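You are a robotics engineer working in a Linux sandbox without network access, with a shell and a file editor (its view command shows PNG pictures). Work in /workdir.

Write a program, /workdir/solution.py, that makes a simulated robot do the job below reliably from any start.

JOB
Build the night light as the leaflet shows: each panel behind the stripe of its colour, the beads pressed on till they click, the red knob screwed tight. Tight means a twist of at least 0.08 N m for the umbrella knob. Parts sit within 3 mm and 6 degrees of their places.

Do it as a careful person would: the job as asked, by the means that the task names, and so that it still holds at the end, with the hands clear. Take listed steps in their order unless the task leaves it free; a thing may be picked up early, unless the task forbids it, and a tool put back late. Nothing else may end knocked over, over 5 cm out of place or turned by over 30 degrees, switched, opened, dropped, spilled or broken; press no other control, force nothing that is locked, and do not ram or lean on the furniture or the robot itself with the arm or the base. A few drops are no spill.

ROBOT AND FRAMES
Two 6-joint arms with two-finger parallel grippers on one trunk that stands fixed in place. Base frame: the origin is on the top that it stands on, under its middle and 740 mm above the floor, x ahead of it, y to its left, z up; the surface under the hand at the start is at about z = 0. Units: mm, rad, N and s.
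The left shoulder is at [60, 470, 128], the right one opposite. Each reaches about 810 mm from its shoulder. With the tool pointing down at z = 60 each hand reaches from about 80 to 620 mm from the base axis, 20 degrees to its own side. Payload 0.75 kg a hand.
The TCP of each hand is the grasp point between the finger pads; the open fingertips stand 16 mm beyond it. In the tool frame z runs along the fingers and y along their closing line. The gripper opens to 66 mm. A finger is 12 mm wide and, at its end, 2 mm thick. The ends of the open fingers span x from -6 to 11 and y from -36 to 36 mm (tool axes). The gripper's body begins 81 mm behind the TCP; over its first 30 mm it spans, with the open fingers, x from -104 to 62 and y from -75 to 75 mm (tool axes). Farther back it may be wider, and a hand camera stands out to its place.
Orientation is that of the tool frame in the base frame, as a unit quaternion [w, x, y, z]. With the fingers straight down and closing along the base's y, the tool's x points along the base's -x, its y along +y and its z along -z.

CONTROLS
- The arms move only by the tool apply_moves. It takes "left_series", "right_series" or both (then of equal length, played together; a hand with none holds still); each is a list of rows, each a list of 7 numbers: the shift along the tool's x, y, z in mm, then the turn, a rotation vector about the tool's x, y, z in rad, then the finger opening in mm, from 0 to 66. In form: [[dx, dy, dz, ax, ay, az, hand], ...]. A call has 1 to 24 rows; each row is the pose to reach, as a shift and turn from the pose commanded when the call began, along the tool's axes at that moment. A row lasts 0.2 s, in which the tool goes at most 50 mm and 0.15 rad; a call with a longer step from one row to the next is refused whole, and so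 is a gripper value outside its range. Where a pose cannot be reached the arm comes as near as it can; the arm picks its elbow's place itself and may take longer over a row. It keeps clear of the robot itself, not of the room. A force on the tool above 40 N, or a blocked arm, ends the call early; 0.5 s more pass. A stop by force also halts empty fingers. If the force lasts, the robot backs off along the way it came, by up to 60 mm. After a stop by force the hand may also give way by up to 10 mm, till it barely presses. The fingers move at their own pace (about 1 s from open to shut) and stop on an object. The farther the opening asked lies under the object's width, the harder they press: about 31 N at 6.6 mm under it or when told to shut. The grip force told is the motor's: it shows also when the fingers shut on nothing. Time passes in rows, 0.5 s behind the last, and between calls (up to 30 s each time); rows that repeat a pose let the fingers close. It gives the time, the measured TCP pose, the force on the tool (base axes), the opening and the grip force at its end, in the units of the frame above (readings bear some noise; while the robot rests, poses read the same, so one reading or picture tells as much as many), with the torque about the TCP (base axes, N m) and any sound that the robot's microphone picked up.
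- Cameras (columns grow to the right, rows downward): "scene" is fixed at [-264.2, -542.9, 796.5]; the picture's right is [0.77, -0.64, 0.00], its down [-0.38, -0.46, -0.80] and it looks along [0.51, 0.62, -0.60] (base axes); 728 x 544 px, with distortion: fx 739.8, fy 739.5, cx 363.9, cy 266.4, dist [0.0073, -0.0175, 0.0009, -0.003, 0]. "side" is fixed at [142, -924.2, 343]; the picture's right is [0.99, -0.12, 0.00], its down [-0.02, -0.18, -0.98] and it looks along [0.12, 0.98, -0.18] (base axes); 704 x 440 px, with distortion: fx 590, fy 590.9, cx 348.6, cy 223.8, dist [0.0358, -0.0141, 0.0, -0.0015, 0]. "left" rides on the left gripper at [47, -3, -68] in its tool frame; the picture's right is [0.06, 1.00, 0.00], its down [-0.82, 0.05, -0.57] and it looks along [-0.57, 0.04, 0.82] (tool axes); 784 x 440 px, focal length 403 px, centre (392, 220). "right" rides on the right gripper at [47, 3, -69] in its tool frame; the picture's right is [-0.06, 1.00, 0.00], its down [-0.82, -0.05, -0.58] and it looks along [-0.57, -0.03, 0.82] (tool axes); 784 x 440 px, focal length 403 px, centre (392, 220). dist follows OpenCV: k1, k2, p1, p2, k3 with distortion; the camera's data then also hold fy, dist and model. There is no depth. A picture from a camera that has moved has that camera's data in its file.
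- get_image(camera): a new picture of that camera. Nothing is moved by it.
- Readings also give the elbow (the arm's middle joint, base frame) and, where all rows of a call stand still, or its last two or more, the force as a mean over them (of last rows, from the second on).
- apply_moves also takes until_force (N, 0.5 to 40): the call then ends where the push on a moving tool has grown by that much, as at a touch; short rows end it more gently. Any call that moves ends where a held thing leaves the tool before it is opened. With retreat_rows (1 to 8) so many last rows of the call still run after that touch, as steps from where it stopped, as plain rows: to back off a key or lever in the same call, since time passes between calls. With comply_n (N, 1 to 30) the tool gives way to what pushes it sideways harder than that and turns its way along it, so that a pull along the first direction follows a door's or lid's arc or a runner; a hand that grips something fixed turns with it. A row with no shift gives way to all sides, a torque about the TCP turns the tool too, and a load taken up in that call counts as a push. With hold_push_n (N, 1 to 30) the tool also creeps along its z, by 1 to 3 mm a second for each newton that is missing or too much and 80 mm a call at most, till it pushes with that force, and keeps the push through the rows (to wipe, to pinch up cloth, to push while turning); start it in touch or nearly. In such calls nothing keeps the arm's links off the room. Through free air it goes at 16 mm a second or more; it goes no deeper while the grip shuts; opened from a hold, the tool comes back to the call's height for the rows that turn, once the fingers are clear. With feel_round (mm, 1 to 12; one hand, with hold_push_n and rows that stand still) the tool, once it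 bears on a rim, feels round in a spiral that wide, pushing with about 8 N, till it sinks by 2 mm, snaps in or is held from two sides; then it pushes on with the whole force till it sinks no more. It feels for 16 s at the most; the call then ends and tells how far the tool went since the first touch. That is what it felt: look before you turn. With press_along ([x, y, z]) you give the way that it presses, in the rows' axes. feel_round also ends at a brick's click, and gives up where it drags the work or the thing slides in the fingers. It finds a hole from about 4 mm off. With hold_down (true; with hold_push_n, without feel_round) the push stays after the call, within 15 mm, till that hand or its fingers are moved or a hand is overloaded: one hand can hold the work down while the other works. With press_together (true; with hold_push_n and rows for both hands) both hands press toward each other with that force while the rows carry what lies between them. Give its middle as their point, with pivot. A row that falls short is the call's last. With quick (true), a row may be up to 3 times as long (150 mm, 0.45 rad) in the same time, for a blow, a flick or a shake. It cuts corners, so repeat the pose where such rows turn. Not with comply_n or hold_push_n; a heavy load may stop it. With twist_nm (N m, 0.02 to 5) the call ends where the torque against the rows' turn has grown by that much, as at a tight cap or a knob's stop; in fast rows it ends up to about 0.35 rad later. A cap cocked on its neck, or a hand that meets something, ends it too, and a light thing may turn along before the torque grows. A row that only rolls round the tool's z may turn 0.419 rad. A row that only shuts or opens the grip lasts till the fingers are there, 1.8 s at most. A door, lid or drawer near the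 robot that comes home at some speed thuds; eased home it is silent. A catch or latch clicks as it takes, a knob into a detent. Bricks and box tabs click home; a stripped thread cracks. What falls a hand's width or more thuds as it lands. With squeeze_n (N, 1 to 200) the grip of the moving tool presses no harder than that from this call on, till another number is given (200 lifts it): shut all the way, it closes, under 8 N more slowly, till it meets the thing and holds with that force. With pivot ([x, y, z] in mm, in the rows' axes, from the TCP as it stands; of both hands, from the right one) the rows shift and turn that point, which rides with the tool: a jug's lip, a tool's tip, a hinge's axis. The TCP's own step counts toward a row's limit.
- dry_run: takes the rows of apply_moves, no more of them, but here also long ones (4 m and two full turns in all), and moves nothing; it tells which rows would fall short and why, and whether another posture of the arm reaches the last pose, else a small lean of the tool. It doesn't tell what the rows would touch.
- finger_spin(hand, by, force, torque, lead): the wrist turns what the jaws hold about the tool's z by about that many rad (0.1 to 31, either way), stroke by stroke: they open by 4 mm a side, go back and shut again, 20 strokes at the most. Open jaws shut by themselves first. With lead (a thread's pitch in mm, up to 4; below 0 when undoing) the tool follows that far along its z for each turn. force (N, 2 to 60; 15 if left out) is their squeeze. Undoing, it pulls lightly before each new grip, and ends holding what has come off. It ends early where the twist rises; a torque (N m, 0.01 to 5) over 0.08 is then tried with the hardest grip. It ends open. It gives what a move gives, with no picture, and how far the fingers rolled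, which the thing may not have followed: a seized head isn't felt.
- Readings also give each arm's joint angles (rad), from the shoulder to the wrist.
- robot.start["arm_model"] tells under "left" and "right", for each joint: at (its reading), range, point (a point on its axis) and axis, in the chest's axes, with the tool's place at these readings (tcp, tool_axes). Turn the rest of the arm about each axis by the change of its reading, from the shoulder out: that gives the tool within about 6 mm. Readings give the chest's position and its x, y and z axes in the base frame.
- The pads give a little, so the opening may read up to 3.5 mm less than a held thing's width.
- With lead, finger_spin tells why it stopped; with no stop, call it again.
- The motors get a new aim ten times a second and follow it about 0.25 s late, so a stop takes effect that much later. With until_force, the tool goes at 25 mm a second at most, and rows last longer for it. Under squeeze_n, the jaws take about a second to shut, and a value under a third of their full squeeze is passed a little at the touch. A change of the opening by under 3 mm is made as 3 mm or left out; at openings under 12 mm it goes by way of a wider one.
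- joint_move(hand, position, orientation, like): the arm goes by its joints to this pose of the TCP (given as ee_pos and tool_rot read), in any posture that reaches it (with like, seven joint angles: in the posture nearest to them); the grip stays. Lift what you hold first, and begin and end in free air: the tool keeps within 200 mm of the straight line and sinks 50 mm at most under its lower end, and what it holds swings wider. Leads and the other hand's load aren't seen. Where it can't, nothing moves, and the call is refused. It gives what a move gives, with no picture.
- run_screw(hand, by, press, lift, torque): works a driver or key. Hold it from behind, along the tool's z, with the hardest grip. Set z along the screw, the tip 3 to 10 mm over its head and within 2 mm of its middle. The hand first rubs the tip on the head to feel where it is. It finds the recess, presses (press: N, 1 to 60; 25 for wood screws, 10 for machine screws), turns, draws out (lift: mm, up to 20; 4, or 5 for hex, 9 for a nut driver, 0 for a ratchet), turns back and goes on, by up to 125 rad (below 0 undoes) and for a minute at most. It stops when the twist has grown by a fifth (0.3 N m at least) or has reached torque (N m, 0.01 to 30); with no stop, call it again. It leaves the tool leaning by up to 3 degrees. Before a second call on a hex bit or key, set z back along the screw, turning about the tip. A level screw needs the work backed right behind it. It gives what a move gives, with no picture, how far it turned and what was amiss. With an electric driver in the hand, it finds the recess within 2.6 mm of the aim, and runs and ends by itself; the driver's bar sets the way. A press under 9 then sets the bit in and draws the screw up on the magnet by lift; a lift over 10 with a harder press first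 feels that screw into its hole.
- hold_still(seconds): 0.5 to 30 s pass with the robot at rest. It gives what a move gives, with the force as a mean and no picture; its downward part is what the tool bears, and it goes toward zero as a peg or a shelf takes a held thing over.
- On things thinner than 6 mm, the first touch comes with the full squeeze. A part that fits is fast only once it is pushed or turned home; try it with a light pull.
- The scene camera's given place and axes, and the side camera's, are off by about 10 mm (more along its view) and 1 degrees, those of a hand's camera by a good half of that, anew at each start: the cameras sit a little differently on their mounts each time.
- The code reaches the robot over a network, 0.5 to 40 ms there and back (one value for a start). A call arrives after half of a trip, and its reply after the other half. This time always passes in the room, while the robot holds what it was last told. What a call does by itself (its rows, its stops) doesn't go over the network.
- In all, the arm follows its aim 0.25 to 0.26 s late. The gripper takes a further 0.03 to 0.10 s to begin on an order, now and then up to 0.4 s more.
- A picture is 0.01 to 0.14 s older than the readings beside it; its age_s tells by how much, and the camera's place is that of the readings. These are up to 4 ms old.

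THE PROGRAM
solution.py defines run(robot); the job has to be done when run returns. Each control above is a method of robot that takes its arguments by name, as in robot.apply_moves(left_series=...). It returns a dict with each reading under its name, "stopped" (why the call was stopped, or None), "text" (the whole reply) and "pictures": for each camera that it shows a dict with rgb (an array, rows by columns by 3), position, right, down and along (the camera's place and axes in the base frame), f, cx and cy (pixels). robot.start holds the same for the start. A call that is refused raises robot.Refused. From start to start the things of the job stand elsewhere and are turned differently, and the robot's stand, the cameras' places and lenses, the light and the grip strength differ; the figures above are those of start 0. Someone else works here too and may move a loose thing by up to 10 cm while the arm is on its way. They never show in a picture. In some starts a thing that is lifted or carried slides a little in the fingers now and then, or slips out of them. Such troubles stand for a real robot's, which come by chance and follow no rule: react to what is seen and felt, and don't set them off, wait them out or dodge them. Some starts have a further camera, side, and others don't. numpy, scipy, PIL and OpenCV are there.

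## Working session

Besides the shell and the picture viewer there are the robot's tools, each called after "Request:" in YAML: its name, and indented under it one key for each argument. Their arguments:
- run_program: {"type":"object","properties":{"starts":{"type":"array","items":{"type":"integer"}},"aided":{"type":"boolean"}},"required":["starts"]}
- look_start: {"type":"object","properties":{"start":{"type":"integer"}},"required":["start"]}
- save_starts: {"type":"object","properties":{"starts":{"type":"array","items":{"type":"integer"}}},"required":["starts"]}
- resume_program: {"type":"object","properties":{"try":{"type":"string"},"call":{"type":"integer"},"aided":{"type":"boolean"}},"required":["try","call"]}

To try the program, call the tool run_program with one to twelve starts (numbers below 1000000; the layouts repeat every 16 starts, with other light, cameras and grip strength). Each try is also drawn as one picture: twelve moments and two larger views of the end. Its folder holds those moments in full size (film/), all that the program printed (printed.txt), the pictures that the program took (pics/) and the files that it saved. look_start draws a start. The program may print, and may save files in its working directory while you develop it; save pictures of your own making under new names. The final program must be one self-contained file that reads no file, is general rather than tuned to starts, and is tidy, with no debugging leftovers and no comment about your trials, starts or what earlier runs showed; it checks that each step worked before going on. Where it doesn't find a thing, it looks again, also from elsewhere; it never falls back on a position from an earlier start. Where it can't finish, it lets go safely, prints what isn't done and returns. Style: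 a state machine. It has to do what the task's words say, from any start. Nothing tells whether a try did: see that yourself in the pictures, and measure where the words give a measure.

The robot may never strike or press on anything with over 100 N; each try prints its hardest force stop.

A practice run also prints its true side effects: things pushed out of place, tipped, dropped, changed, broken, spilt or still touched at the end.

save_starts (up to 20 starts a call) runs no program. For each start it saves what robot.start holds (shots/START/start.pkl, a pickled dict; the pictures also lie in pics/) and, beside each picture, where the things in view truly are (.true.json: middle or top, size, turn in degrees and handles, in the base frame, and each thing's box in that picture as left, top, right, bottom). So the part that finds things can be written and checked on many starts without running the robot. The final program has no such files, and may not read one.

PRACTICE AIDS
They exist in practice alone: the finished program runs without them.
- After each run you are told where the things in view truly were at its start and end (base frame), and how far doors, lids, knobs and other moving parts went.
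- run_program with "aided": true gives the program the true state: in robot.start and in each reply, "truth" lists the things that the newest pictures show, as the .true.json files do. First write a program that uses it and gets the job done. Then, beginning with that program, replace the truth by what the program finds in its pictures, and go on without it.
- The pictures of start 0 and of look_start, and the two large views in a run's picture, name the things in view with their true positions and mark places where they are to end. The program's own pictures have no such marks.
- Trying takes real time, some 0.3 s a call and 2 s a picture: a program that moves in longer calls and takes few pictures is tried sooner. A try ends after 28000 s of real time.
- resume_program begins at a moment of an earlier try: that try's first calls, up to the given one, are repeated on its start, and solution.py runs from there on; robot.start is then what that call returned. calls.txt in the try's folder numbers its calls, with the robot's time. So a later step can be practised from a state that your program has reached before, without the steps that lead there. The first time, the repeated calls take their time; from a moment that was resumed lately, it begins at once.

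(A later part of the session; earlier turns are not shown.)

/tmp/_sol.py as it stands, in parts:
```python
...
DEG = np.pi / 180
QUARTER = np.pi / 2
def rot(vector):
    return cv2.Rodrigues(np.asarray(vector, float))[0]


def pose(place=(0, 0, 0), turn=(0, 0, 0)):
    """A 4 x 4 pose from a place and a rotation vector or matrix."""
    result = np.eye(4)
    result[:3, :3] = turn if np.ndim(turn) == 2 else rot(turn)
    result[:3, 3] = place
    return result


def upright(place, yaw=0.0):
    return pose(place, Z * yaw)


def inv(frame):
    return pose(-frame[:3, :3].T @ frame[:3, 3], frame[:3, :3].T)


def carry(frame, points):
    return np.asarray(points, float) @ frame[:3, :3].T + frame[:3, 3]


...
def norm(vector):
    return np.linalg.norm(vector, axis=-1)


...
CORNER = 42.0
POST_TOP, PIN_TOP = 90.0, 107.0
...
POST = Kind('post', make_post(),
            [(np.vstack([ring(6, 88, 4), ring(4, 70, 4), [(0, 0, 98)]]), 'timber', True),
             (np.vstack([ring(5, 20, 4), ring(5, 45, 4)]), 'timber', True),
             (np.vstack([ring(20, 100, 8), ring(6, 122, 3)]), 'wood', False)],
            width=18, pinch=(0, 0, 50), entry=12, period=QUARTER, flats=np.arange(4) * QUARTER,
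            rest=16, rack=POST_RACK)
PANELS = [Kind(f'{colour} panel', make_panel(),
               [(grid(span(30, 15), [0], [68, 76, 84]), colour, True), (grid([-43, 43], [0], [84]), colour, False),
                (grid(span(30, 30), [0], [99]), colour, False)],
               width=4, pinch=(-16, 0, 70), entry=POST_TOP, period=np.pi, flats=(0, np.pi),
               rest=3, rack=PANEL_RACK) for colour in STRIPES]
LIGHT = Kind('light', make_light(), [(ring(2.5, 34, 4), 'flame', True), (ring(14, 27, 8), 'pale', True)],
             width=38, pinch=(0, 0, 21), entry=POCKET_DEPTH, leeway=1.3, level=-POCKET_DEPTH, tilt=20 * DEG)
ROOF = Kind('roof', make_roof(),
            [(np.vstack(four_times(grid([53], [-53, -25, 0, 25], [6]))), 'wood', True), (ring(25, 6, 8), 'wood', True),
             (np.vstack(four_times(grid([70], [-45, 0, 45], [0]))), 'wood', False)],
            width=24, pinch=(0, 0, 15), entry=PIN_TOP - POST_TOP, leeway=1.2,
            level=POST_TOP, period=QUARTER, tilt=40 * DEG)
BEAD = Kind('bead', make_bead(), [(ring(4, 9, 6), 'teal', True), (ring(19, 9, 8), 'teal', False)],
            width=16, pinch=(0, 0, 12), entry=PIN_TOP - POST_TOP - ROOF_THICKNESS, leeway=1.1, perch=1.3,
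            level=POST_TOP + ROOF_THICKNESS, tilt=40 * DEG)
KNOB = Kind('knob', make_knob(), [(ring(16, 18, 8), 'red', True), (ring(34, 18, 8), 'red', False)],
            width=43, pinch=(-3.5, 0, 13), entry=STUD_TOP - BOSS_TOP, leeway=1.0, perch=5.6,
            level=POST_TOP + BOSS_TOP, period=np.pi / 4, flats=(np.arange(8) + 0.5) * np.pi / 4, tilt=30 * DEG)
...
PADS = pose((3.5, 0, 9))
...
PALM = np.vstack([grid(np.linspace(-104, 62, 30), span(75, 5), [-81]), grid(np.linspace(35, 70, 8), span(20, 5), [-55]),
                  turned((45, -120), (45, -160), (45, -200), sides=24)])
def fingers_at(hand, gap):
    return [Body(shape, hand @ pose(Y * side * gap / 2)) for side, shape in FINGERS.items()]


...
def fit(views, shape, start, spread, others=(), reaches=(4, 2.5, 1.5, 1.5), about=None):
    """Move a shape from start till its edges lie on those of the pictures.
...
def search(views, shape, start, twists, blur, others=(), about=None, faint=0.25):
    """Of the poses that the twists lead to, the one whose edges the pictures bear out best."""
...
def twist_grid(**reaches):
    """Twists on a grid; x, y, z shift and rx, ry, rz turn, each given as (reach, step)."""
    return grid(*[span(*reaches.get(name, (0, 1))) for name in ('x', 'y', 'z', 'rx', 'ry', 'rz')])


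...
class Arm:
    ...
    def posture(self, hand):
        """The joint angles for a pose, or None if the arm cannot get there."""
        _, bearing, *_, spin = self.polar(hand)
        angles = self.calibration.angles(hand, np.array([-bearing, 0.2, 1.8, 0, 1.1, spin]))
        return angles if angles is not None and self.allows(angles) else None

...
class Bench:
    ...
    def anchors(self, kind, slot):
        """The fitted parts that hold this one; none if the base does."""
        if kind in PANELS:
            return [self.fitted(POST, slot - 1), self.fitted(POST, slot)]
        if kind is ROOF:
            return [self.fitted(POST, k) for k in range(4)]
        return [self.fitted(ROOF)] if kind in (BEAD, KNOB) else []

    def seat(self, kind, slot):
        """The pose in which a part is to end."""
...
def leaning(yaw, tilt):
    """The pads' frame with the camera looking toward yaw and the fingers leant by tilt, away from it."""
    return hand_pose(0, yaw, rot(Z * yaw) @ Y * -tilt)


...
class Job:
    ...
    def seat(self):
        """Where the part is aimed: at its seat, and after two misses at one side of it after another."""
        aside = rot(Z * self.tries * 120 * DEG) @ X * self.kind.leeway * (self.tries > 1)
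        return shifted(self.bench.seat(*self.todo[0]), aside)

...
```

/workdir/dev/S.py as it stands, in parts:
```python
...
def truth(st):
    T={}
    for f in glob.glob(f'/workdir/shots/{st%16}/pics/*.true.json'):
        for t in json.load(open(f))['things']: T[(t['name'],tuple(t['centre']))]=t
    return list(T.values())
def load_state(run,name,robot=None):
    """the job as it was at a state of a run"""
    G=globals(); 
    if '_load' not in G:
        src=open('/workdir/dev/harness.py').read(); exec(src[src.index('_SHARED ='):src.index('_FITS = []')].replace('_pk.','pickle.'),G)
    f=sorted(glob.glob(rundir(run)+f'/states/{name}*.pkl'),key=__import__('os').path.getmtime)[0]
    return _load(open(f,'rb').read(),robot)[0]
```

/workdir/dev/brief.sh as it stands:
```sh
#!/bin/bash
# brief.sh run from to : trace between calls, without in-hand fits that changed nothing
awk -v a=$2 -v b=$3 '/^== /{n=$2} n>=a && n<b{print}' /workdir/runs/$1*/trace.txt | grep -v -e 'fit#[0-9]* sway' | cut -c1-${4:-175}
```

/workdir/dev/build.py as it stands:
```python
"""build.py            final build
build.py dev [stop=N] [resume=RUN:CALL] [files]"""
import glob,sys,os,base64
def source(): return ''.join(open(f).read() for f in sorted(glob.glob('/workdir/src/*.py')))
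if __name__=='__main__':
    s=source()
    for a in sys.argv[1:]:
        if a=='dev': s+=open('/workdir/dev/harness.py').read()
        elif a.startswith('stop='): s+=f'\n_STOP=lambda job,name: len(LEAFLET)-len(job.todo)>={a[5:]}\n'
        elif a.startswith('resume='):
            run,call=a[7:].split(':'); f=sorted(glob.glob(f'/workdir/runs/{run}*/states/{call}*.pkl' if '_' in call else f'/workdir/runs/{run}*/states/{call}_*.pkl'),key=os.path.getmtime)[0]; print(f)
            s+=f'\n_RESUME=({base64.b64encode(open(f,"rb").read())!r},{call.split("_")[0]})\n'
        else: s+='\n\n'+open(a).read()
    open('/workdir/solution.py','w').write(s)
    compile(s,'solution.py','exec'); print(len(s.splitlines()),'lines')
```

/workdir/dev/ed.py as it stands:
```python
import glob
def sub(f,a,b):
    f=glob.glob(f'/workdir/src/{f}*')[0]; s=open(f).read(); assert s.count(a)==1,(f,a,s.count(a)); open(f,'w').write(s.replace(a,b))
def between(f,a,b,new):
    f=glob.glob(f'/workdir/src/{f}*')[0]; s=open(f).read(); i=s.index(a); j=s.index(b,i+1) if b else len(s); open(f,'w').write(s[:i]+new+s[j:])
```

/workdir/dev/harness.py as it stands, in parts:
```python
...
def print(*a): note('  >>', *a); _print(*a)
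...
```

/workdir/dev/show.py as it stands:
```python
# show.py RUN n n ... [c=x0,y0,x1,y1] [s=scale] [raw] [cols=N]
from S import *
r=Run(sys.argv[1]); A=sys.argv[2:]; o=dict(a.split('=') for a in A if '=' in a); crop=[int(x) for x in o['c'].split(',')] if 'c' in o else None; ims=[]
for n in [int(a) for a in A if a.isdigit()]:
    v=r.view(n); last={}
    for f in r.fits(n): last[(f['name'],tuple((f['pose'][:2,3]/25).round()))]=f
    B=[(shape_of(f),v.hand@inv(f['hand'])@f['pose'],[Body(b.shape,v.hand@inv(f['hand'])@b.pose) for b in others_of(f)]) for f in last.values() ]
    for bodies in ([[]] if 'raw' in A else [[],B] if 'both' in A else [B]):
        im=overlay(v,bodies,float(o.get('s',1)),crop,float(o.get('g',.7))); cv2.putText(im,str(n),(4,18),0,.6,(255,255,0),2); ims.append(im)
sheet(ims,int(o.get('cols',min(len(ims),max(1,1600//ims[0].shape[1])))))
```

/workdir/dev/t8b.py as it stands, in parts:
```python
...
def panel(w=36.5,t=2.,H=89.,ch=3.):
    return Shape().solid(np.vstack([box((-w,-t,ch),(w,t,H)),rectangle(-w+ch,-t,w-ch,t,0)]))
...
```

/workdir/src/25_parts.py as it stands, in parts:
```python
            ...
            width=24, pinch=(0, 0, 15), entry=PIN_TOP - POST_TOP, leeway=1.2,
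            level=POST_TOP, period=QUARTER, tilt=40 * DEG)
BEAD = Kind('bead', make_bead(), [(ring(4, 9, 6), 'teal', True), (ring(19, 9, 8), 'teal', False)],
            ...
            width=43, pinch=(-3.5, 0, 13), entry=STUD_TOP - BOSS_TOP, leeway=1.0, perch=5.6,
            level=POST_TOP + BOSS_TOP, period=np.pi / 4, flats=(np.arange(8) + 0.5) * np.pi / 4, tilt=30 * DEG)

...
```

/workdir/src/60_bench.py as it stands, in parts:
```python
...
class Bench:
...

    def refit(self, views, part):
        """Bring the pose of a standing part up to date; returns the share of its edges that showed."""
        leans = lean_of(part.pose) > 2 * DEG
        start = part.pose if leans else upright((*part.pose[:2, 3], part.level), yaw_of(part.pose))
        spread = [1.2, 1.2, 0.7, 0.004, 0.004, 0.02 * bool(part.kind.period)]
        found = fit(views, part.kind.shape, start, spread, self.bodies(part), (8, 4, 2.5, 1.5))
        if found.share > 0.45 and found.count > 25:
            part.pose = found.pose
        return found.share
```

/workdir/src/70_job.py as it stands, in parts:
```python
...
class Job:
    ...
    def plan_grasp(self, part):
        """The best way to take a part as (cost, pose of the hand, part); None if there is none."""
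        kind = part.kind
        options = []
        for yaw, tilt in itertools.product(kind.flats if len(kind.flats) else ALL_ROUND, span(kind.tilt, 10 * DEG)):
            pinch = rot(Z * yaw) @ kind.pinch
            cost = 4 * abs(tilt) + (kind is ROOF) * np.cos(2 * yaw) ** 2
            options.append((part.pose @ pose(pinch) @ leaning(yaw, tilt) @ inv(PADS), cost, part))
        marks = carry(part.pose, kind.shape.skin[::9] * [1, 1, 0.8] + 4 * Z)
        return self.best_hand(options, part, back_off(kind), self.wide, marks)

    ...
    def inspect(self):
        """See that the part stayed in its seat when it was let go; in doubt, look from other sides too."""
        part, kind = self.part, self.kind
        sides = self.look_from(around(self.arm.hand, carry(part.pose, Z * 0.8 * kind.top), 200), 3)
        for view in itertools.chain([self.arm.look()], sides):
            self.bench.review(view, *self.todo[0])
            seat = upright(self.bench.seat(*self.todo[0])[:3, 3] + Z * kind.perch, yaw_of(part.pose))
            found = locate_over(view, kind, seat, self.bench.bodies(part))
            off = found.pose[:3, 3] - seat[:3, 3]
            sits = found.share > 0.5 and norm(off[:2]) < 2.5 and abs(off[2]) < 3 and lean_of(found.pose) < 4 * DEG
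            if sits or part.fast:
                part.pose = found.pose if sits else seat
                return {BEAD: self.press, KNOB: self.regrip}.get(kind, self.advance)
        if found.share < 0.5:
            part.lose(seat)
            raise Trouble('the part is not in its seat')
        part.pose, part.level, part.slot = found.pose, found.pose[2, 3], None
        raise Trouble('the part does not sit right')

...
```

```bash
cd /workdir/dev; export OMP_NUM_THREADS=1 OPENBLAS_NUM_THREADS=1; cat > t42.py <<'E'
from S import *
job=load_state('025_start69','310_choose'); arm=job.arm
print(arm.chain.points, arm.chain.limits)
for st in range(16):
    print(st,[(t['name'][:12],round(norm(np.array(t['centre'][:2])-[60,470]))) for t in {t['name']:t for t in truth(st)}.values() if any(k in t['name'] for k in ('roof','knob'))], end='; ')
print()
bodies=job.bench.fixtures[:2]
def lowest(hand,gap):
    P=np.vstack([PALM]+[carry(f,s.skin) for s,f in fingers_at(np.eye(4),gap)]); return carry(hand,P)
for kind in (ROOF,KNOB,BEAD,LIGHT):
  for spin in (0,180):
    row=[]
    for tilt in (0,10,20,30,40,45,50,55,60,70):
        best=None
        for r in range(500,830,4):
            b=-48*DEG; place=arm.shoulder*[1,1,0]+r*np.array([np.cos(b),np.sin(b),0]); yaw=b+spin*DEG
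            for s in (1,-1):
                hand=upright(place)@pose(rot(Z*yaw)@kind.pinch)@leaning(yaw,s*tilt*DEG)@inv(PADS)
                a=arm.posture(hand)
                if a is not None: best=(r,s,hand,a)
        if best:
            r,s,hand,a=best; P=lowest(hand,kind.width+19); row.append(f'{s*tilt}:{r} low{P[:,2].min():.0f} el{a[2]:.2f} w{a[4]:.2f}')
    print(kind.name,spin,' | '.join(row))
E
python3 t42.py; cat ../src/40_arm.py; grep -h "^start\|roof" ../runs/025_start69/trace.txt | tail -30 | cut -c1-150
```

```text
[[ 60.  469.9  80.1]
 [ 60.  469.9 128.1]
 [ 62.8 469.  434. ]
 [252.7 408.  449.1]
 [347.6 377.5 456.6]
 [346.2 378.  351.9]] [[-3.05 -1.82  0.03 -3.05 -1.83 -3.05]
 [ 3.05  1.22  3.11  3.05  2.2   3.05]]
0 [('roof plate', 641), ('umbrella kno', 590)]; 1 [('roof plate', 586), ('umbrella kno', 518)]; 2 [('roof plate', 541), ('umbrella kno', 437)]; 3 [('roof plate', 591), ('umbrella kno', 463)]; 4 [('roof plate', 600), ('umbrella kno', 487)]; 5 [('roof plate', 668), ('umbrella kno', 509)]; 6 [('roof plate', 610), ('umbrella kno', 446)]; 7 [('roof plate', 636), ('umbrella kno', 422)]; 8 [('roof plate', 665), ('umbrella kno', 541)]; 9 [('roof plate', 626), ('umbrella kno', 436)]; 10 [('roof plate', 595), ('umbrella kno', 506)]; 11 [('roof plate', 559), ('umbrella kno', 472)]; 12 [('roof plate', 578), ('umbrella kno', 491)]; 13 [('roof plate', 540), ('umbrella kno', 443)]; 14 [('roof plate', 595), ('umbrella kno', 390)]; 15 [('roof plate', 583), ('umbrella kno', 426)]; 
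roof 0 0:584 low9 el0.57 w1.55 | 10:624 low8 el0.51 w1.40 | 20:660 low8 el0.52 w1.20 | 30:696 low7 el0.51 w1.01 | 40:728 low7 el0.51 w0.80 | 45:740 low7 el0.56 w0.67 | 50:756 low5 el0.51 w0.58 | 55:764 low-3 el0.58 w0.44 | 60:772 low-11 el0.62 w0.30 | 70:780 low-26 el0.71 w0.03
roof 180 -40:504 low8 el2.03 w0.07 | -45:576 low3 el1.78 w0.07 | -50:632 low-9 el1.56 w0.05 | -55:684 low-21 el1.33 w0.05 | -60:724 low-33 el1.13 w0.03
knob 0 0:588 low7 el0.57 w1.55 | 10:628 low6 el0.50 w1.40 | 20:664 low6 el0.52 w1.20 | 30:700 low5 el0.50 w1.01 | 40:732 low5 el0.51 w0.80 | 45:744 low5 el0.56 w0.67 | 50:760 low3 el0.50 w0.58 | 55:768 low-5 el0.57 w0.44 | 60:776 low-13 el0.61 w0.31 | 70:776 low-28 el0.80 w-0.02
knob 180 -40:504 low6 el2.01 w0.07 | -45:572 low1 el1.78 w0.06 | -50:632 low-11 el1.55 w0.05 | -55:680 low-23 el1.34 w0.04 | -60:724 low-35 el1.10 w0.04
bead 0 0:588 low6 el0.50 w1.58 | 10:624 low5 el0.52 w1.39 | 20:660 low5 el0.53 w1.19 | 30:696 low4 el0.51 w1.00 | 40:728 low4 el0.52 w0.79 | 45:740 low4 el0.57 w0.66 | 50:756 low2 el0.51 w0.58 | 55:764 low-6 el0.58 w0.43 | 60:772 low-14 el0.62 w0.30 | 70:776 low-29 el0.76 w-0.01
bead 180 -40:508 low5 el2.01 w0.07 | -45:576 low-0 el1.78 w0.06 | -50:636 low-12 el1.54 w0.05 | -55:684 low-24 el1.33 w0.04 | -60:728 low-36 el1.10 w0.04
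light 0 0:584 low15 el0.55 w1.57 | 10:620 low14 el0.57 w1.38 | 20:660 low14 el0.50 w1.22 | 30:692 low13 el0.57 w0.99 | 40:728 low13 el0.50 w0.81 | 45:740 low13 el0.56 w0.68 | 50:756 low11 el0.50 w0.60 | 55:764 low3 el0.58 w0.45 | 60:772 low-5 el0.62 w0.31 | 70:780 low-20 el0.72 w0.03
light 180 -45:568 low9 el1.81 w0.06 | -50:628 low-3 el1.58 w0.05 | -55:680 low-15 el1.36 w0.05 | -60:724 low-27 el1.13 w0.04 | -70:780 low-49 el0.74 w0.01


# --------------------------------------------------------------------- arm

JOINTS = [0, 1, 3, 4, 5, 6]


class Chain:
    """The six turning joints of an arm, as the robot describes them."""

    def __init__(self, model, chest):
        self.zero = np.array(model['at'])[JOINTS]
        self.limits = np.array(model['range'])[JOINTS].T
        self.points = carry(chest, np.array(model['point'])[JOINTS])
        self.axes = unit(np.array(model['axis'])[JOINTS]) @ chest[:3, :3].T
        u, _, v = np.linalg.svd(np.array(model['tool_axes']).T)
        self.tool = chest @ pose(model['tcp'], u @ v)

    def links(self, angles):
        """The tool's pose and each joint's point and axis."""
        frame, points, axes = np.eye(4), [], []
        for point, axis, angle in zip(self.points, self.axes, angles - self.zero):
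            points.append(carry(frame, point))
            axes.append(frame[:3, :3] @ axis)
            turn = rot(axis * angle)
            frame = frame @ pose(point - turn @ point, turn)
        return frame @ self.tool, np.array(points), np.array(axes)

    def forward(self, angles):
        return self.links(angles)[0]

    def solve(self, goal, angles):
        """The joint angles for goal, starting from angles; None if there are none nearby."""
        for _ in range(30):
            frame, points, axes = self.links(angles)
            turn = untwist(goal @ inv(frame))[3:]
            error = np.r_[goal[:3, 3] - frame[:3, 3], turn * 200]
            if norm(error) < 0.003:
                return angles
            slopes = np.c_[np.cross(axes, frame[:3, 3] - points), axes * 200].T
            step = np.linalg.solve(slopes.T @ slopes + np.eye(6), slopes.T @ error)
            angles = angles + step * min(1, 0.4 / np.abs(step).max())
        return None

    def torques(self, angles, force):
        """The torque at each joint (N m) that makes the tool push with a force."""
        frame, points, axes = self.links(angles)
        return np.cross(axes, frame[:3, 3] - points) @ force / 1000

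    def weight(self, angles):
        """Roughly the torque of the arm's own weight at each joint (N m)."""
        frame, points, axes = self.links(angles)
        ends = [points[1], points[2], points[4], frame[:3, 3]]
        torque = np.zeros(6)
        for k, count in enumerate((2, 4, 6)):
            levers = ((ends[k] + ends[k + 1]) / 2 - points[:count]) / 1000
            torque[:count] += (axes[:count] * np.cross(levers, -8.6 * Z)).sum(1)
        return torque
== 326 t=381 real=659 seek roof 0
== 329 t=384 real=663 choose roof 0
  >> roof, choose: the part cannot be reached
== 329 t=384 real=668 recover roof 0
== 330 t=388 real=669 choose roof 0
== 330 t=388 real=669 seek roof 0
== 333 t=390 real=675 choose roof 0
  >> roof, choose: the part cannot be reached
== 333 t=390 real=677 recover roof 0
== 334 t=394 real=679 choose roof 0
== 334 t=394 real=679 seek roof 0
== 337 t=396 real=683 choose roof 0
  >> roof, choose: the part cannot be reached
== 337 t=396 real=687 recover roof 0
== 338 t=400 real=689 choose roof 0
== 338 t=400 real=689 seek roof 0
== 341 t=403 real=692 choose roof 0
  >> roof, choose: the part cannot be reached
== 341 t=403 real=698 recover roof 0
== 342 t=407 real=699 choose roof 0
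== 342 t=407 real=699 seek roof 0
== 345 t=409 real=703 choose roof 0
  >> roof, choose: the part cannot be reached
== 345 t=409 real=706 recover roof 0
== 346 t=413 real=708 choose roof 0
== 346 t=413 real=708 seek roof 0
== 349 t=416 real=712 choose roof 0
  >> roof, choose: the part cannot be reached
== 349 t=416 real=721 give_up roof 0
  >> Not done: roof, bead, bead, bead, bead, knob
```

```bash
cd /workdir/dev; export OMP_NUM_THREADS=1 OPENBLAS_NUM_THREADS=1; cp -r ../src ../keep/src_025; cat > /tmp/e1.py <<'E'
from ed import *
sub('25','level=POST_TOP, period=QUARTER, tilt=40 * DEG)','level=POST_TOP, period=QUARTER, tilt=50 * DEG)')
sub('25','np.pi / 4, tilt=30 * DEG)','np.pi / 4, tilt=40 * DEG)')
sub('70','cost = 4 * abs(tilt) +','cost = 4 * np.tan(abs(tilt)) +')
sub('60','< 770)','< 790)')
sub('60','''    def refit(self, views, part):''','''    def splayed(self, view, panel):
        """Whether a panel has missed a groove and wedged its two posts apart."""
        tops = []
        for post in self.anchors(panel.kind, panel.slot):
            others = self.bodies(post)
            start = search([view], POST.shape, post.pose, twist_grid(rx=(0.16, 0.008), ry=(0.16, 0.008)), 1.5, others)
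            found = fit([view], POST.shape, start, [0.7, 0.7, 0.5, 0.03, 0.03, 0.02], others, (5, 3, 2, 1.5))
            tops.append(carry(found.pose if found.share > 0.65 and found.count > 80 else post.pose, Z * POST_TOP))
        return norm(tops[1] - tops[0]) > 2 * CORNER + 4

    def refit(self, views, part):''')
sub('70','''            if sits or part.fast:
''','''            if kind in PANELS and self.bench.splayed(view, part):
                break
            if sits or part.fast:
''')
E
cp /tmp/e1.py e1_.py; python3 e1_.py; rm e1_.py; ls ../runs/025_start62/states | grep -E "^27|^26"; ls ../runs/025_start69/states | grep -E "^3[0-2]"; python3 build.py dev resume=025_start62:276_inspect
```

```text
261_insert.pkl
276_inspect.pkl
277_advance.pkl
277_approach.pkl
277_choose.pkl
306_inspect.pkl
307_advance.pkl
307_approach.pkl
307_choose.pkl
310_choose.pkl
310_seek.pkl
313_choose.pkl
313_recover.pkl
314_choose.pkl
314_seek.pkl
317_choose.pkl
317_recover.pkl
318_choose.pkl
318_seek.pkl
321_choose.pkl
321_recover.pkl
322_choose.pkl
322_seek.pkl
325_choose.pkl
325_recover.pkl
326_choose.pkl
326_seek.pkl
329_choose.pkl
329_recover.pkl
32_approach.pkl
32_choose.pkl
/workdir/runs/025_start62/states/276_inspect.pkl
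2060 lines
```

Request:
resume_program:
  try: "runs/025_start62"
  call: 276

```text
start 62: the program ran to its end; ended at 930 s after 333 calls; force stops 0; side effects: none; picture: runs/026_start62/film.png
truly, at the start (base frame, mm): battery light middle [164.0, 52.0, 21.0], turned 84.0 degrees; corner post middle [222.0, 315.0, 64.0], turned -90.0 degrees; corner post middle [274.0, 315.0, 64.0], turned -90.0 degrees; corner post middle [326.0, 315.0, 64.0], turned -90.0 degrees; corner post middle [378.0, 315.0, 64.0], turned -90.0 degrees; side panel middle [321.0, 410.0, 48.0], turned -90.0 degrees; side panel middle [237.0, 410.0, 48.0], turned -90.0 degrees; side panel middle [363.0, 410.0, 48.0], turned -90.0 degrees; side panel middle [279.0, 410.0, 48.0], turned -90.0 degrees; roof plate middle [337.0, -57.0, 15.0], turned -115.0 degrees; cap bead middle [133.0, 271.0, 9.0], turned -143.0 degrees; cap bead middle [178.0, 335.0, 9.0], turned -163.0 degrees; cap bead middle [189.0, 254.0, 9.0], turned -42.0 degrees; cap bead middle [263.0, 66.0, 9.0], turned -108.0 degrees; umbrella knob middle [101.0, 82.0, 18.0], turned 8.0 degrees; paint case middle [310.0, -445.0, 26.0], turned -90.0 degrees
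truly, at the end (base frame, mm): battery light middle [300.0, 185.0, 26.0], turned 111.0 degrees; corner post middle [343.0, 226.0, 66.0], turned -88.0 degrees; corner post middle [258.0, 227.0, 66.0], turned -90.0 degrees; corner post middle [257.0, 143.0, 66.0], turned -90.0 degrees; corner post middle [341.0, 142.0, 66.0], turned -91.0 degrees; side panel middle [342.0, 183.0, 63.0], turned 89.0 degrees; side panel middle [301.0, 227.0, 63.0], turned -1.0 degrees; side panel middle [300.0, 143.0, 63.0], turned 179.0 degrees; side panel middle [258.0, 185.0, 63.0], turned -91.0 degrees; roof plate middle [300.0, 184.0, 123.0], turned -90.0 degrees; cap bead middle [343.0, 226.0, 123.0], turned -111.0 degrees; cap bead middle [258.0, 227.0, 123.0], turned -178.0 degrees; cap bead middle [341.0, 142.0, 123.0], turned 45.0 degrees; cap bead middle [257.0, 143.0, 123.0], turned -108.0 degrees; umbrella knob middle [300.0, 184.0, 147.0], turned 75.0 degrees; paint case middle [310.0, -445.0, 26.0], turned -90.0 degrees
yellow panel, inspect: the part does not sit right
The night light is built.
left 0 calls 609 sim 929.6 real 730
```

```bash
cd /workdir/dev; export OMP_NUM_THREADS=1 OPENBLAS_NUM_THREADS=1; sh brief.sh 026_start62 276 320 | grep -v locate_held | cut -c1-170 | head -50; python3 build.py dev resume=025_start69:313_choose; grep -A3 "== 31[03]" ../runs/025_start69/trace.txt | head -20 | cut -c1-150
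```

```text
== 276 t=316 real=0 inspect yellow panel 2
    fit#277 review other v1 s0.39 n654 [ 0.46 -0.33  0.9  -0.51 -0.18  0.08]
    fit#277 locate_over yellow panel v1 s1.00 n60 [-0.03 -0.54  0.26  0.07  0.01 -0.14]
    fit#277 locate_over yellow panel v1 s1.00 n66 [ 0.18  0.17  0.79 -0.12  0.43 -0.15]
    fit#277 splayed post v1 s0.83 n220 [ 0.28  0.07  0.68 -0.25 -0.16 -0.25]
    fit#277 splayed post v1 s0.86 n263 [ 0.11 -1.86  0.98 -1.74 -0.11 -0.08]
  >> yellow panel, inspect: the part does not sit right
== 277 t=316 real=2 recover yellow panel 2
  move#278 get_clear x3 to [266.5 195.9 153.7] err [-0.48  0.19 -0.51 -0.03 -0.04 -0.1 ] F [ 0.4 -0.1 -4.3] gap 23.0
== 278 t=318 real=2 choose yellow panel 2
== 278 t=318 real=3 approach yellow panel 2
  move#280 travel x34 to [266.4 168.6 129. ] err [-0.48 -0.03 -0.03  0.33  0.06 -0.03] F [ 1.4 -0.7  1.9] gap 23.0
    fit#282 locate yellow panel v1 s0.93 n56 [-0.37 -0.17  0.15  0.    0.    0.07]
== 282 t=327 real=9 take yellow panel 2
  move#283 take x2 to [266.5 171.8 104.1] err [-0.19 -0.77  0.33 -0.04 -0.09 -0.1 ] F [ 0.  -0.2  3.3] gap 23.0
    fit#284 refit yellow panel v1 s0.87 n46 [0.   0.01 0.2  0.   0.01 0.1 ]
  move#285 take x2 to [266.4 171.8  97.2] err [-0.02 -0.65 -0.35 -0.03 -0.03 -0.23] F [ 0.  -0.2  2.2] gap 23.0
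    fit#286 refit yellow panel v1 s0.87 n30 [ 0.   -0.02  0.01 -0.03 -0.   -0.  ]
  move#289 get_clear x10 to [266.8 171.2 214.5] err [-0.62  0.64 -0.92  0.03 -0.04 -0.07] F [ 1.1 -1.4 -3.5] gap 2.8
== 290 t=333 real=20 bring yellow panel 2
  move#291 travel x1 to [265.6 168.6 215.8] err [-0.93 -0.68 -0.02  0.03  0.09 -0.21] F [-2.2  4.2 -1.8] gap 2.8 off [ -1.01  -0.63 120.99]
    fit#293 review other v1 s0.60 n319 [ 0.39 -0.3   0.38 -0.31 -0.27 -0.25]
== 293 t=335 real=22 line_up yellow panel 2
  move#294 line_up x4 to [264.5 166.4 193.1] err [-0.23  1.03  0.02  0.13  0.19  0.2 ] F [ 1.2 -1.   2.4] gap 2.8 off [-0.53  1.2  98.05]
  move#295 line_up x2 to [264.5 166.4 187.6] err [-0.03  0.21  0.31  0.13  0.03  0.07] F [-0.2 -0.2  2.4] gap 2.8 off [-0.08  0.39 92.84]
    fit#296 review other v1 s0.64 n379 [ 0.3  -0.01  0.48 -0.14 -0.27  0.04]
  move#297 line_up x1 to [264.2 166.7 193.1] err [-0.16 -0.17 -0.63 -0.04 -0.05  0.09] F [ 0.6 -0.5 -2.8] gap 2.8 off [-0.1  -0.23 97.36]
  move#298 line_up x2 to [264.2 166.7 187.6] err [-0.12  0.21 -0.73 -0.12 -0.14  0.05] F [ 0.4 -0.2  2.4] gap 2.8 off [ 0.06  0.04 91.75]
    fit#299 review other v1 s0.60 n378 [ 0.19  0.17  0.65  0.2  -0.34  0.11]
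  move#300 line_up x2 to [264.3 165.6 193.2] err [-0.67 -0.23 -0.35  0.04  0.2  -0.02] F [-3.5  4.2 -2.8] gap 2.8 off [-0.94 -0.18 97.65]
  move#301 line_up x2 to [264.3 165.6 187.7] err [-0.45 -0.25 -0.66  0.04  0.04  0.02] F [-0.4  0.6  1.8] gap 2.8 off [-0.51 -0.2  91.85]
    fit#302 review other v1 s0.66 n387 [ 0.67 -0.15  0.79 -0.21 -0.33 -0.08]
  move#303 line_up x2 to [264.4 166.2 193.4] err [-0.65 -0.46  0.54 -0.2  -0.07 -0.03] F [ 0.  -0.7 -4.3] gap 2.8 off [-0.54 -0.73 98.5 ]
  move#304 line_up x3 to [264.4 166.2 187.9] err [-0.02 -0.78  0.22 -0.11 -0.16  0.01] F [ 1.  -1.3  1.3] gap 2.8 off [ 0.19 -0.93 92.69]
    fit#305 review other v1 s0.64 n388 [ 0.44  0.17  0.55 -0.19 -0.34 -0.  ]
== 305 t=344 real=34 insert yellow panel 2
  move#306 lower_to x2 to [264.2 166.3 181.1] err [-0.21 -0.55  0.42  0.14  0.07 -0.11] F [ 0.1 -0.4  2.5] gap 2.8 off [-0.29 -0.36 86.45]
    fit#307 review other v1 s0.67 n381 [ 0.15  0.38  0.54 -0.03 -0.33  0.03]
  move#308 lower_to x2 to [264.3 166.4 175.1] err [-0.25 -0.58  0.85 -0.09 -0.18 -0.19] F [ 2.5 -5.   1.7] gap 2.8 off [ 0.05 -0.7  80.84]
    fit#309 review other v1 s0.58 n376 [ 0.02  0.16  0.38  0.24 -0.3   0.03]
  move#310 lower_to7 x1 to [264.4 164.9 175. ] err [-0.83  0.6  -3.89  0.33  0.1  -0.11] F [ 0.7 -0.2  1.6] gap 2.8 off [-0.94  1.04 76.18]
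    fit#311 review other v1 s0.69 n382 [ 0.48  0.7   1.21  0.35 -0.33 -0.  ]
  move#312 lower_to x2 to [264.3 165.5 165.8] err [-0.1  -0.43  0.45 -0.    0.26 -0.15] F [ 2.7 -4.5  0.8] gap 2.8 off [-0.42 -0.44 70.45]
    fit#313 review other v1 s0.62 n390 [ 0.14  0.57  1.38  0.15 -0.34  0.05]
  move#314 lower_to x8 to [264.4 163.9 136. ] err [ 0.29  1.87 -0.7   0.11 -0.03  0.23] F [0.9 0.2 2.3] gap 2.8 off [ 0.28  2.01 39.32]
    fit#315 review other v1 s0.33 n399 [ 0.37  0.31  0.63  0.28 -0.36  0.22]
  move#316 lower_to x11 to [264.4 163.9  95. ] err [0.32 1.66 0.67 0.32 0.12 0.13] F [-0.3  3.4  8. ] gap 2.8 off [ 0.13  2.11 -0.26]
    fit#317 review other v1 s0.49 n459 [-0.55 -0.51  0.25 -0.07  0.28 -0.02]
  move#318 let_go x1 to [265.5 165.6  96. ] err [-0.77 -0.01 -0.27 -0.02  0.08 -0.  ] F [ 0.   0.1 -2. ] gap 2.8 off [ 0.14  2.11 -0.16]
  move#320 let_go x3 to [264.6 165.3 129. ] err [ 0.45 -0.81  0.01 -0.12 -0.03 -0.11] F [ 0.8 -0.4 -3. ] gap 22.8
/workdir/runs/025_start69/states/313_choose.pkl
2060 lines
== 310 t=353 real=618 choose roof 0
== 310 t=353 real=618 seek roof 0
  move#311 travel x8 to [428.4  39.8 172. ] err [-0.16 -0.24 -0.84 -0.17 -0.11 -0.14] F [ 0.  -0.1 -3. ] gap 65.9
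== 313 t=357 real=623 choose roof 0
  >> roof, choose: the part cannot be reached
== 313 t=357 real=626 recover roof 0
  move#314 get_clear x3 to [424.9  45.8 196.5] err [-0.59  0.36 -1.19  0.29  0.16 -0.09] F [ 1.4 -1.4 -4.1] gap 65.9
== 314 t=360 real=628 choose roof 0
== 314 t=360 real=628 seek roof 0
```

Request:
resume_program:
  try: "runs/025_start69"
  call: 313

```text
start 69: the program ran to its end; ended at 856 s after 231 calls; force stops 0; side effects: none; picture: runs/027_start69/film.png
truly, at the start (base frame, mm): battery light middle [142.0, 75.0, 21.0], turned -85.0 degrees; corner post middle [222.0, 315.0, 64.0], turned -90.0 degrees; corner post middle [274.0, 315.0, 64.0], turned -90.0 degrees; corner post middle [326.0, 315.0, 64.0], turned -90.0 degrees; corner post middle [378.0, 315.0, 64.0], turned -90.0 degrees; side panel middle [321.0, 410.0, 48.0], turned -90.0 degrees; side panel middle [237.0, 410.0, 48.0], turned -90.0 degrees; side panel middle [363.0, 410.0, 48.0], turned -90.0 degrees; side panel middle [279.0, 410.0, 48.0], turned -90.0 degrees; roof plate middle [476.0, -53.0, 15.0], turned -103.0 degrees; cap bead middle [138.0, 249.0, 9.0], turned -83.0 degrees; cap bead middle [177.0, 236.0, 9.0], turned -61.0 degrees; cap bead middle [148.0, 165.0, 9.0], turned 156.0 degrees; cap bead middle [268.0, 71.0, 9.0], turned -82.0 degrees; umbrella knob middle [225.0, -12.0, 18.0], turned 126.0 degrees; paint case middle [310.0, -445.0, 26.0], turned -90.0 degrees
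truly, at the end (base frame, mm): battery light middle [300.0, 185.0, 26.0], turned -55.0 degrees; corner post middle [343.0, 226.0, 66.0], turned -90.0 degrees; corner post middle [259.0, 228.0, 66.0], turned -90.0 degrees; corner post middle [257.0, 144.0, 66.0], turned -91.0 degrees; corner post middle [341.0, 142.0, 66.0], turned -91.0 degrees; side panel middle [342.0, 184.0, 63.0], turned 89.0 degrees; side panel middle [301.0, 227.0, 63.0], turned -1.0 degrees; side panel middle [299.0, 143.0, 63.0], turned -2.0 degrees; side panel middle [258.0, 186.0, 63.0], turned -92.0 degrees; roof plate middle [300.0, 185.0, 123.0], turned 178.0 degrees; cap bead middle [343.0, 226.0, 123.0], turned -39.0 degrees; cap bead middle [257.0, 144.0, 123.0], turned 13.0 degrees; cap bead middle [259.0, 228.0, 123.0], turned -175.0 degrees; cap bead middle [341.0, 142.0, 123.0], turned -69.0 degrees; umbrella knob middle [300.0, 185.0, 147.0], turned 148.0 degrees; paint case middle [310.0, -445.0, 26.0], turned -90.0 degrees
The night light is built.
left 0 calls 544 sim 855.7 real 645
```

```bash
cd /workdir/dev; export OMP_NUM_THREADS=1 OPENBLAS_NUM_THREADS=1; python3 show.py 026_start62 282 293 305 315 317 321 cols=2; sh brief.sh 027_start69 313 350 | grep -v locate_held | cut -c1-170 | head -60
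```

```text
== 313 t=357 real=0 choose roof 0
== 313 t=357 real=2 approach roof 0
  move#314 travel x10 to [536.1 -47.2  48.9] err [-0.98  0.46 -2.34  0.2   0.13 -0.23] F [ 1.  -0.8  2.6] gap 42.9
    fit#316 locate roof v1 s0.87 n293 [ 0.07 -0.03  0.15  0.15 -0.05 -0.07]
== 316 t=362 real=6 take roof 0
  move#317 take x3 to [550.3 -67.3  28.6] err [-0.58  0.91 -2.33  0.21  0.09  0.  ] F [-8.6  9.2  0.3] gap 42.9
    fit#318 refit roof v1 s0.82 n266 [-0.19  0.06 -0.05 -0.03  0.1  -0.01]
  move#319 take x2 to [553.2 -71.8  24. ] err [ 0.71  1.19 -1.69  0.28  0.13  0.07] F [-10.5   9.2   1.1] gap 42.9
  move#320 take x1 to [553.2 -71.8  24. ] err [ 0.28  1.06 -1.49  0.1   0.11  0.13] F [ 8.  -7.4 -2.7] gap 42.9
    fit#321 refit roof v1 s0.82 n227 [ 0.21 -0.4  -0.    0.01  0.08 -0.11]
  move#324 get_clear x2 to [553.2 -71.3  45.8] err [-0.95  1.38 -2.4   0.59  0.3   0.16] F [ 2.1 -2.2 -5.2] gap 22.7
== 325 t=369 real=15 bring roof 0
  move#326 travel x20 to [368.7 259.2 161.2] err [ 0.   -1.04 -0.32  0.27  0.09  0.03] F [ 7.7 -1.6 -0.6] gap 22.7 off [62.61 63.7  30.66]
    fit#328 review other v1 s0.00 n0 [0. 0. 0. 0. 0. 0.]
  move#329 travel x3 to [368.7 259.2 186.2] err [ 1.82  0.44 -0.89  0.24 -0.4   0.13] F [ 0.9 -0.7 -5.2] gap 22.7 off [64.63 65.21 55.  ]
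    fit#331 review other v1 s0.00 n0 [0. 0. 0. 0. 0. 0.]
  move#332 travel x4 to [396.5 288.  186.2] err [ 0.78  0.7   0.08 -0.13 -0.19 -0.03] F [-7.1  0.6 -2.2] gap 22.7 off [91.33 94.07 56.  ]
    fit#334 review other v1 s0.00 n0 [0. 0. 0. 0. 0. 0.]
  move#335 travel x7 to [306.1 194.5 161.3] err [ 0.57  1.02 -0.67  0.25 -0.41 -0.3 ] F [ 7.4 -2.4 -2. ] gap 22.7 off [ 0.71  1.15 30.28]
    fit#337 review other v1 s0.00 n0 [0. 0. 0. 0. 0. 0.]
== 337 t=387 real=39 line_up roof 0
  move#338 line_up x1 to [306.1 194.5 155.3] err [-0.4   1.1  -0.33  0.37 -0.12  0.  ] F [ 1.8 -1.1  1.5] gap 22.7 off [-0.35  1.25 24.63]
  move#339 line_up x2 to [306.1 194.5 149.8] err [ 1.23  0.27 -0.51  0.23 -0.06 -0.  ] F [ 1.8 -1.   2. ] gap 22.7 off [ 1.26  0.36 18.97]
    fit#340 review other v1 s0.00 n0 [0. 0. 0. 0. 0. 0.]
== 340 t=389 real=42 insert roof 0
  move#341 lower_to x2 to [306.1 194.5 143.3] err [ 0.77  0.25 -0.08  0.2  -0.07 -0.03] F [ 0.9 -0.1  2.7] gap 22.7 off [ 0.79  0.34 12.9 ]
    fit#342 review other v1 s0.00 n0 [0. 0. 0. 0. 0. 0.]
  move#343 lower_to x2 to [306.1 194.5 137.3] err [ 0.51  0.32  0.56  0.18 -0.07 -0.06] F [ 2.2 -0.6  2. ] gap 22.7 off [0.53 0.4  7.54]
    fit#344 review other v1 s0.83 n69 [-0.36 -0.18  0.68 -0.18  0.4  -0.01]
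  move#345 lower_to x3 to [305.2 194.7 129.8] err [ 0.24  0.3   1.03 -0.03 -0.14  0.01] F [0.8 1.3 3.9] gap 22.7 off [0.3  0.29 0.02]
    fit#346 review other v1 s0.61 n107 [ 0.72  0.56  0.19 -0.01 -0.27 -0.03]
  move#347 let_go x1 to [304.8 195.2 131.1] err [ 0.76 -0.25 -0.32 -0.13  0.01  0.13] F [-1.3  0.2 -0.8] gap 22.7 off [0.63 1.07 0.52]
  move#349 let_go x4 to [326.7 216.6 156.7] err [ 0.06 -0.59 -0.89 -0.04 -0.19 -0.14] F [-1.8  0.2 -2.5] gap 42.6
== 349 t=398 real=58 inspect roof 0
    fit#350 review other v1 s0.93 n105 [-0.22  0.23  0.83 -0.    0.27 -0.23]
    fit#350 locate_over roof v1 s0.85 n285 [-0.05  0.75  0.33  0.11  0.06  0.12]
    fit#350 locate_over roof v1 s0.85 n285 [-0.05  0.75  0.33  0.11  0.06  0.12]
```

View /workdir/v/a.png

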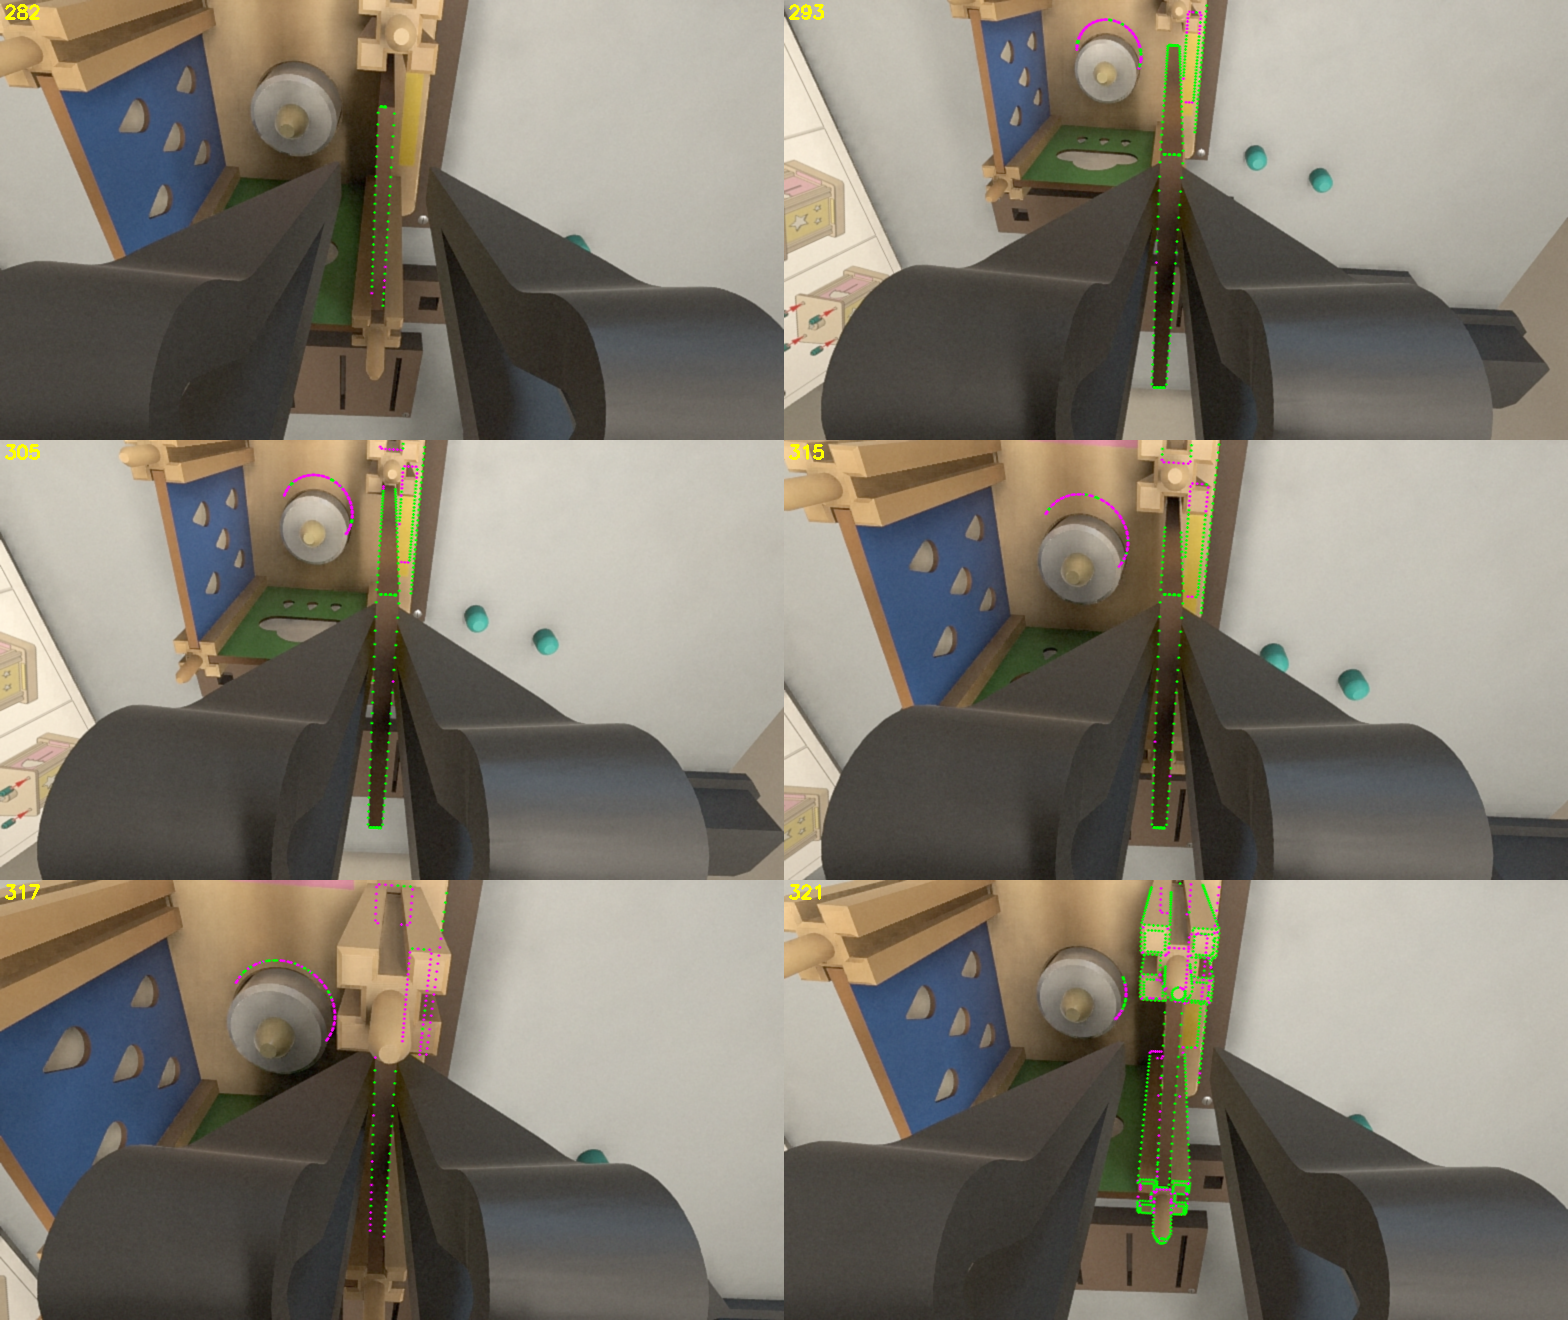

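```bash
cd /workdir/dev; export OMP_NUM_THREADS=1 OPENBLAS_NUM_THREADS=1; grep splayed ../runs/026_start62/trace.txt; cat > t43.py <<'E'
from S import *
import re
for d in sorted(glob.glob('/workdir/runs/02[3-7]_start*')):
    name=d.split('/')[-1]; T=open(d+'/trace.txt').read()
    m=re.search(r'== (\d+) t=\d+ real=\d+ bring roof',T); e=re.search(r'== (\d+) t=\d+ real=\d+ advance roof',T); i=re.search(r'== (\d+) t=\d+ real=\d+ insert roof',T)
    if not(m and e): continue
    j0=load_state(name,f'{m[1]}_bring'); j1=load_state(name,f'{i[1]}_insert'); j2=load_state(name,f'{e[1]}_advance')
    seg=T[m.start():i.start()]; rv=re.findall(r'review other v1 s([\d.]+) n(\d+)',seg)
    tilt=np.degrees(np.arccos(-j0.held[2,2])); seg2=T[i.start():e.start()]
    offs=re.findall(r'lower_to.*F \[(.*?)\].*off \[(.*?)\]',seg2)
    print(name,f'tilt {tilt:.0f}',' '.join(f'{a}/{b}' for a,b in rv),'| inserts',seg2.count('insert roof'),'peek moved',(j1.bench.seat(ROOF,0)-j0.bench.seat(ROOF,0))[:2,3].round(1),'then',(j2.part.pose-j1.bench.seat(ROOF,0))[:2,3].round(1))
E
python3 t43.py
```

```text
    fit#277 splayed post v1 s0.83 n220 [ 0.28  0.07  0.68 -0.25 -0.16 -0.25]
    fit#277 splayed post v1 s0.86 n263 [ 0.11 -1.86  0.98 -1.74 -0.11 -0.08]
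    fit#321 splayed post v1 s0.83 n260 [ 0.39  2.16 -0.04  1.27 -0.2  -0.63]
    fit#321 splayed post v1 s0.86 n294 [-0.28  3.81 -0.53  2.22  0.23 -0.29]
    fit#358 splayed post v1 s0.82 n243 [ 0.05 -0.24 -0.07 -0.15 -0.02  0.1 ]
    fit#358 splayed post v1 s0.83 n251 [ 0.28 -0.17 -0.59 -0.12  0.27  0.75]
023_start45 tilt 0 0.85/162 0.00/0 0.00/0 | inserts 1 peek moved [ 0.  -1.3] then [-0.7  0.9]
023_start46 tilt 10 0.87/120 0.00/0 0.00/0 | inserts 1 peek moved [ 1.4 -0.9] then [-1.4  0.9]
023_start47 tilt 10 0.56/96 0.00/0 0.00/0 | inserts 1 peek moved [-1.   1.2] then [ 0.6 -0.9]
023_start48 tilt 30 0.00/0 0.00/0 | inserts 1 peek moved [0. 0.] then [0.5 0. ]
023_start49 tilt 10 0.76/101 0.00/0 0.00/0 | inserts 1 peek moved [-0.1 -0.3] then [ 0.8 -0.2]
023_start50 tilt 0 0.76/121 0.00/0 0.00/0 | inserts 1 peek moved [ 0.8 -1.1] then [-0.6  1.3]
024_start46 tilt 10 0.56/107 0.00/0 0.00/0 | inserts 1 peek moved [-0.9  1.6] then [ 0.8 -0.8]
024_start47 tilt 10 0.71/133 0.00/0 0.00/0 | inserts 1 peek moved [ 0.7 -1. ] then [-0.2  0.9]
024_start51 tilt 10 0.78/149 0.00/0 0.00/0 | inserts 1 peek moved [ 0.8 -0.8] then [-1.1 -0.1]
024_start52 tilt 9 0.80/153 0.00/0 0.00/0 | inserts 1 peek moved [ 0.5 -0.5] then [-0.5  0.9]
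024_start53 tilt 30 0.00/0 0.00/0 | inserts 1 peek moved [0. 0.] then [0.1 0.3]
024_start54 tilt 10 0.71/151 0.00/0 0.00/0 | inserts 1 peek moved [ 0.9 -0.5] then [-0.7  0.7]
024_start55 tilt 30 0.00/0 0.00/0 | inserts 1 peek moved [0. 0.] then [-0.1  0.2]
024_start56 tilt 30 0.00/0 0.00/0 | inserts 1 peek moved [0. 0.] then [ 3.1 -0.3]
024_start57 tilt 20 0.75/161 0.00/0 0.00/0 | inserts 1 peek moved [ 0.9 -0.5] then [-0.4 -0.1]
024_start58 tilt 20 0.60/152 0.00/0 0.00/0 | inserts 1 peek moved [ 0.1 -0.3] then [ 0.4 -0.6]
024_start59 tilt 10 0.77/157 0.00/0 0.00/0 | inserts 1 peek moved [ 0.6 -0.9] then [-1.2  0.5]
024_start60 tilt 10 0.82/142 0.00/0 0.00/0 | inserts 1 peek moved [ 0.6 -0.8] then [-0.6  0.1]
025_start61 tilt 0 0.73/155 0.00/0 0.00/0 | inserts 1 peek moved [ 0.  -0.3] then [-0.7  0.1]
025_start63 tilt 10 0.83/121 0.00/0 0.00/0 | inserts 1 peek moved [ 0.6 -1. ] then [-0.7  1. ]
025_start64 tilt 30 0.00/0 0.00/0 | inserts 1 peek moved [0. 0.] then [-0.1 -0.6]
025_start65 tilt 10 0.76/148 0.00/0 0.00/0 0.00/0 | inserts 1 peek moved [ 0.5 -0.8] then [-0.2  0.2]
025_start66 tilt 0 0.87/147 0.00/0 0.00/0 | inserts 1 peek moved [ 0.9 -1. ] then [-0.2  0.3]
025_start67 tilt 10 0.80/152 0.00/0 0.00/0 | inserts 1 peek moved [ 0.6 -0.9] then [-0.2  0.7]
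025_start68 tilt 20 0.75/163 0.00/0 0.00/0 | inserts 1 peek moved [ 0.3 -0.9] then [-0.3  0.3]
025_start70 tilt 20 0.72/172 0.00/0 0.00/0 | inserts 1 peek moved [-0.1 -0.9] then [-0.3  0. ]
025_start71 tilt 30 0.00/0 0.00/0 | inserts 1 peek moved [0. 0.] then [ 0.2 -0.9]
025_start72 tilt 30 0.00/0 0.00/0 | inserts 1 peek moved [0. 0.] then [ 0.4 -0.1]
026_start62 tilt 10 0.39/117 0.00/0 0.81/193 0.00/0 0.00/0 | inserts 1 peek moved [ 0.3 -0.2] then [-0.7  0.3]
027_start69 tilt 50 0.00/0 0.00/0 0.00/0 0.00/0 0.00/0 | inserts 1 peek moved [0. 0.] then [-1.2  0.9]
```

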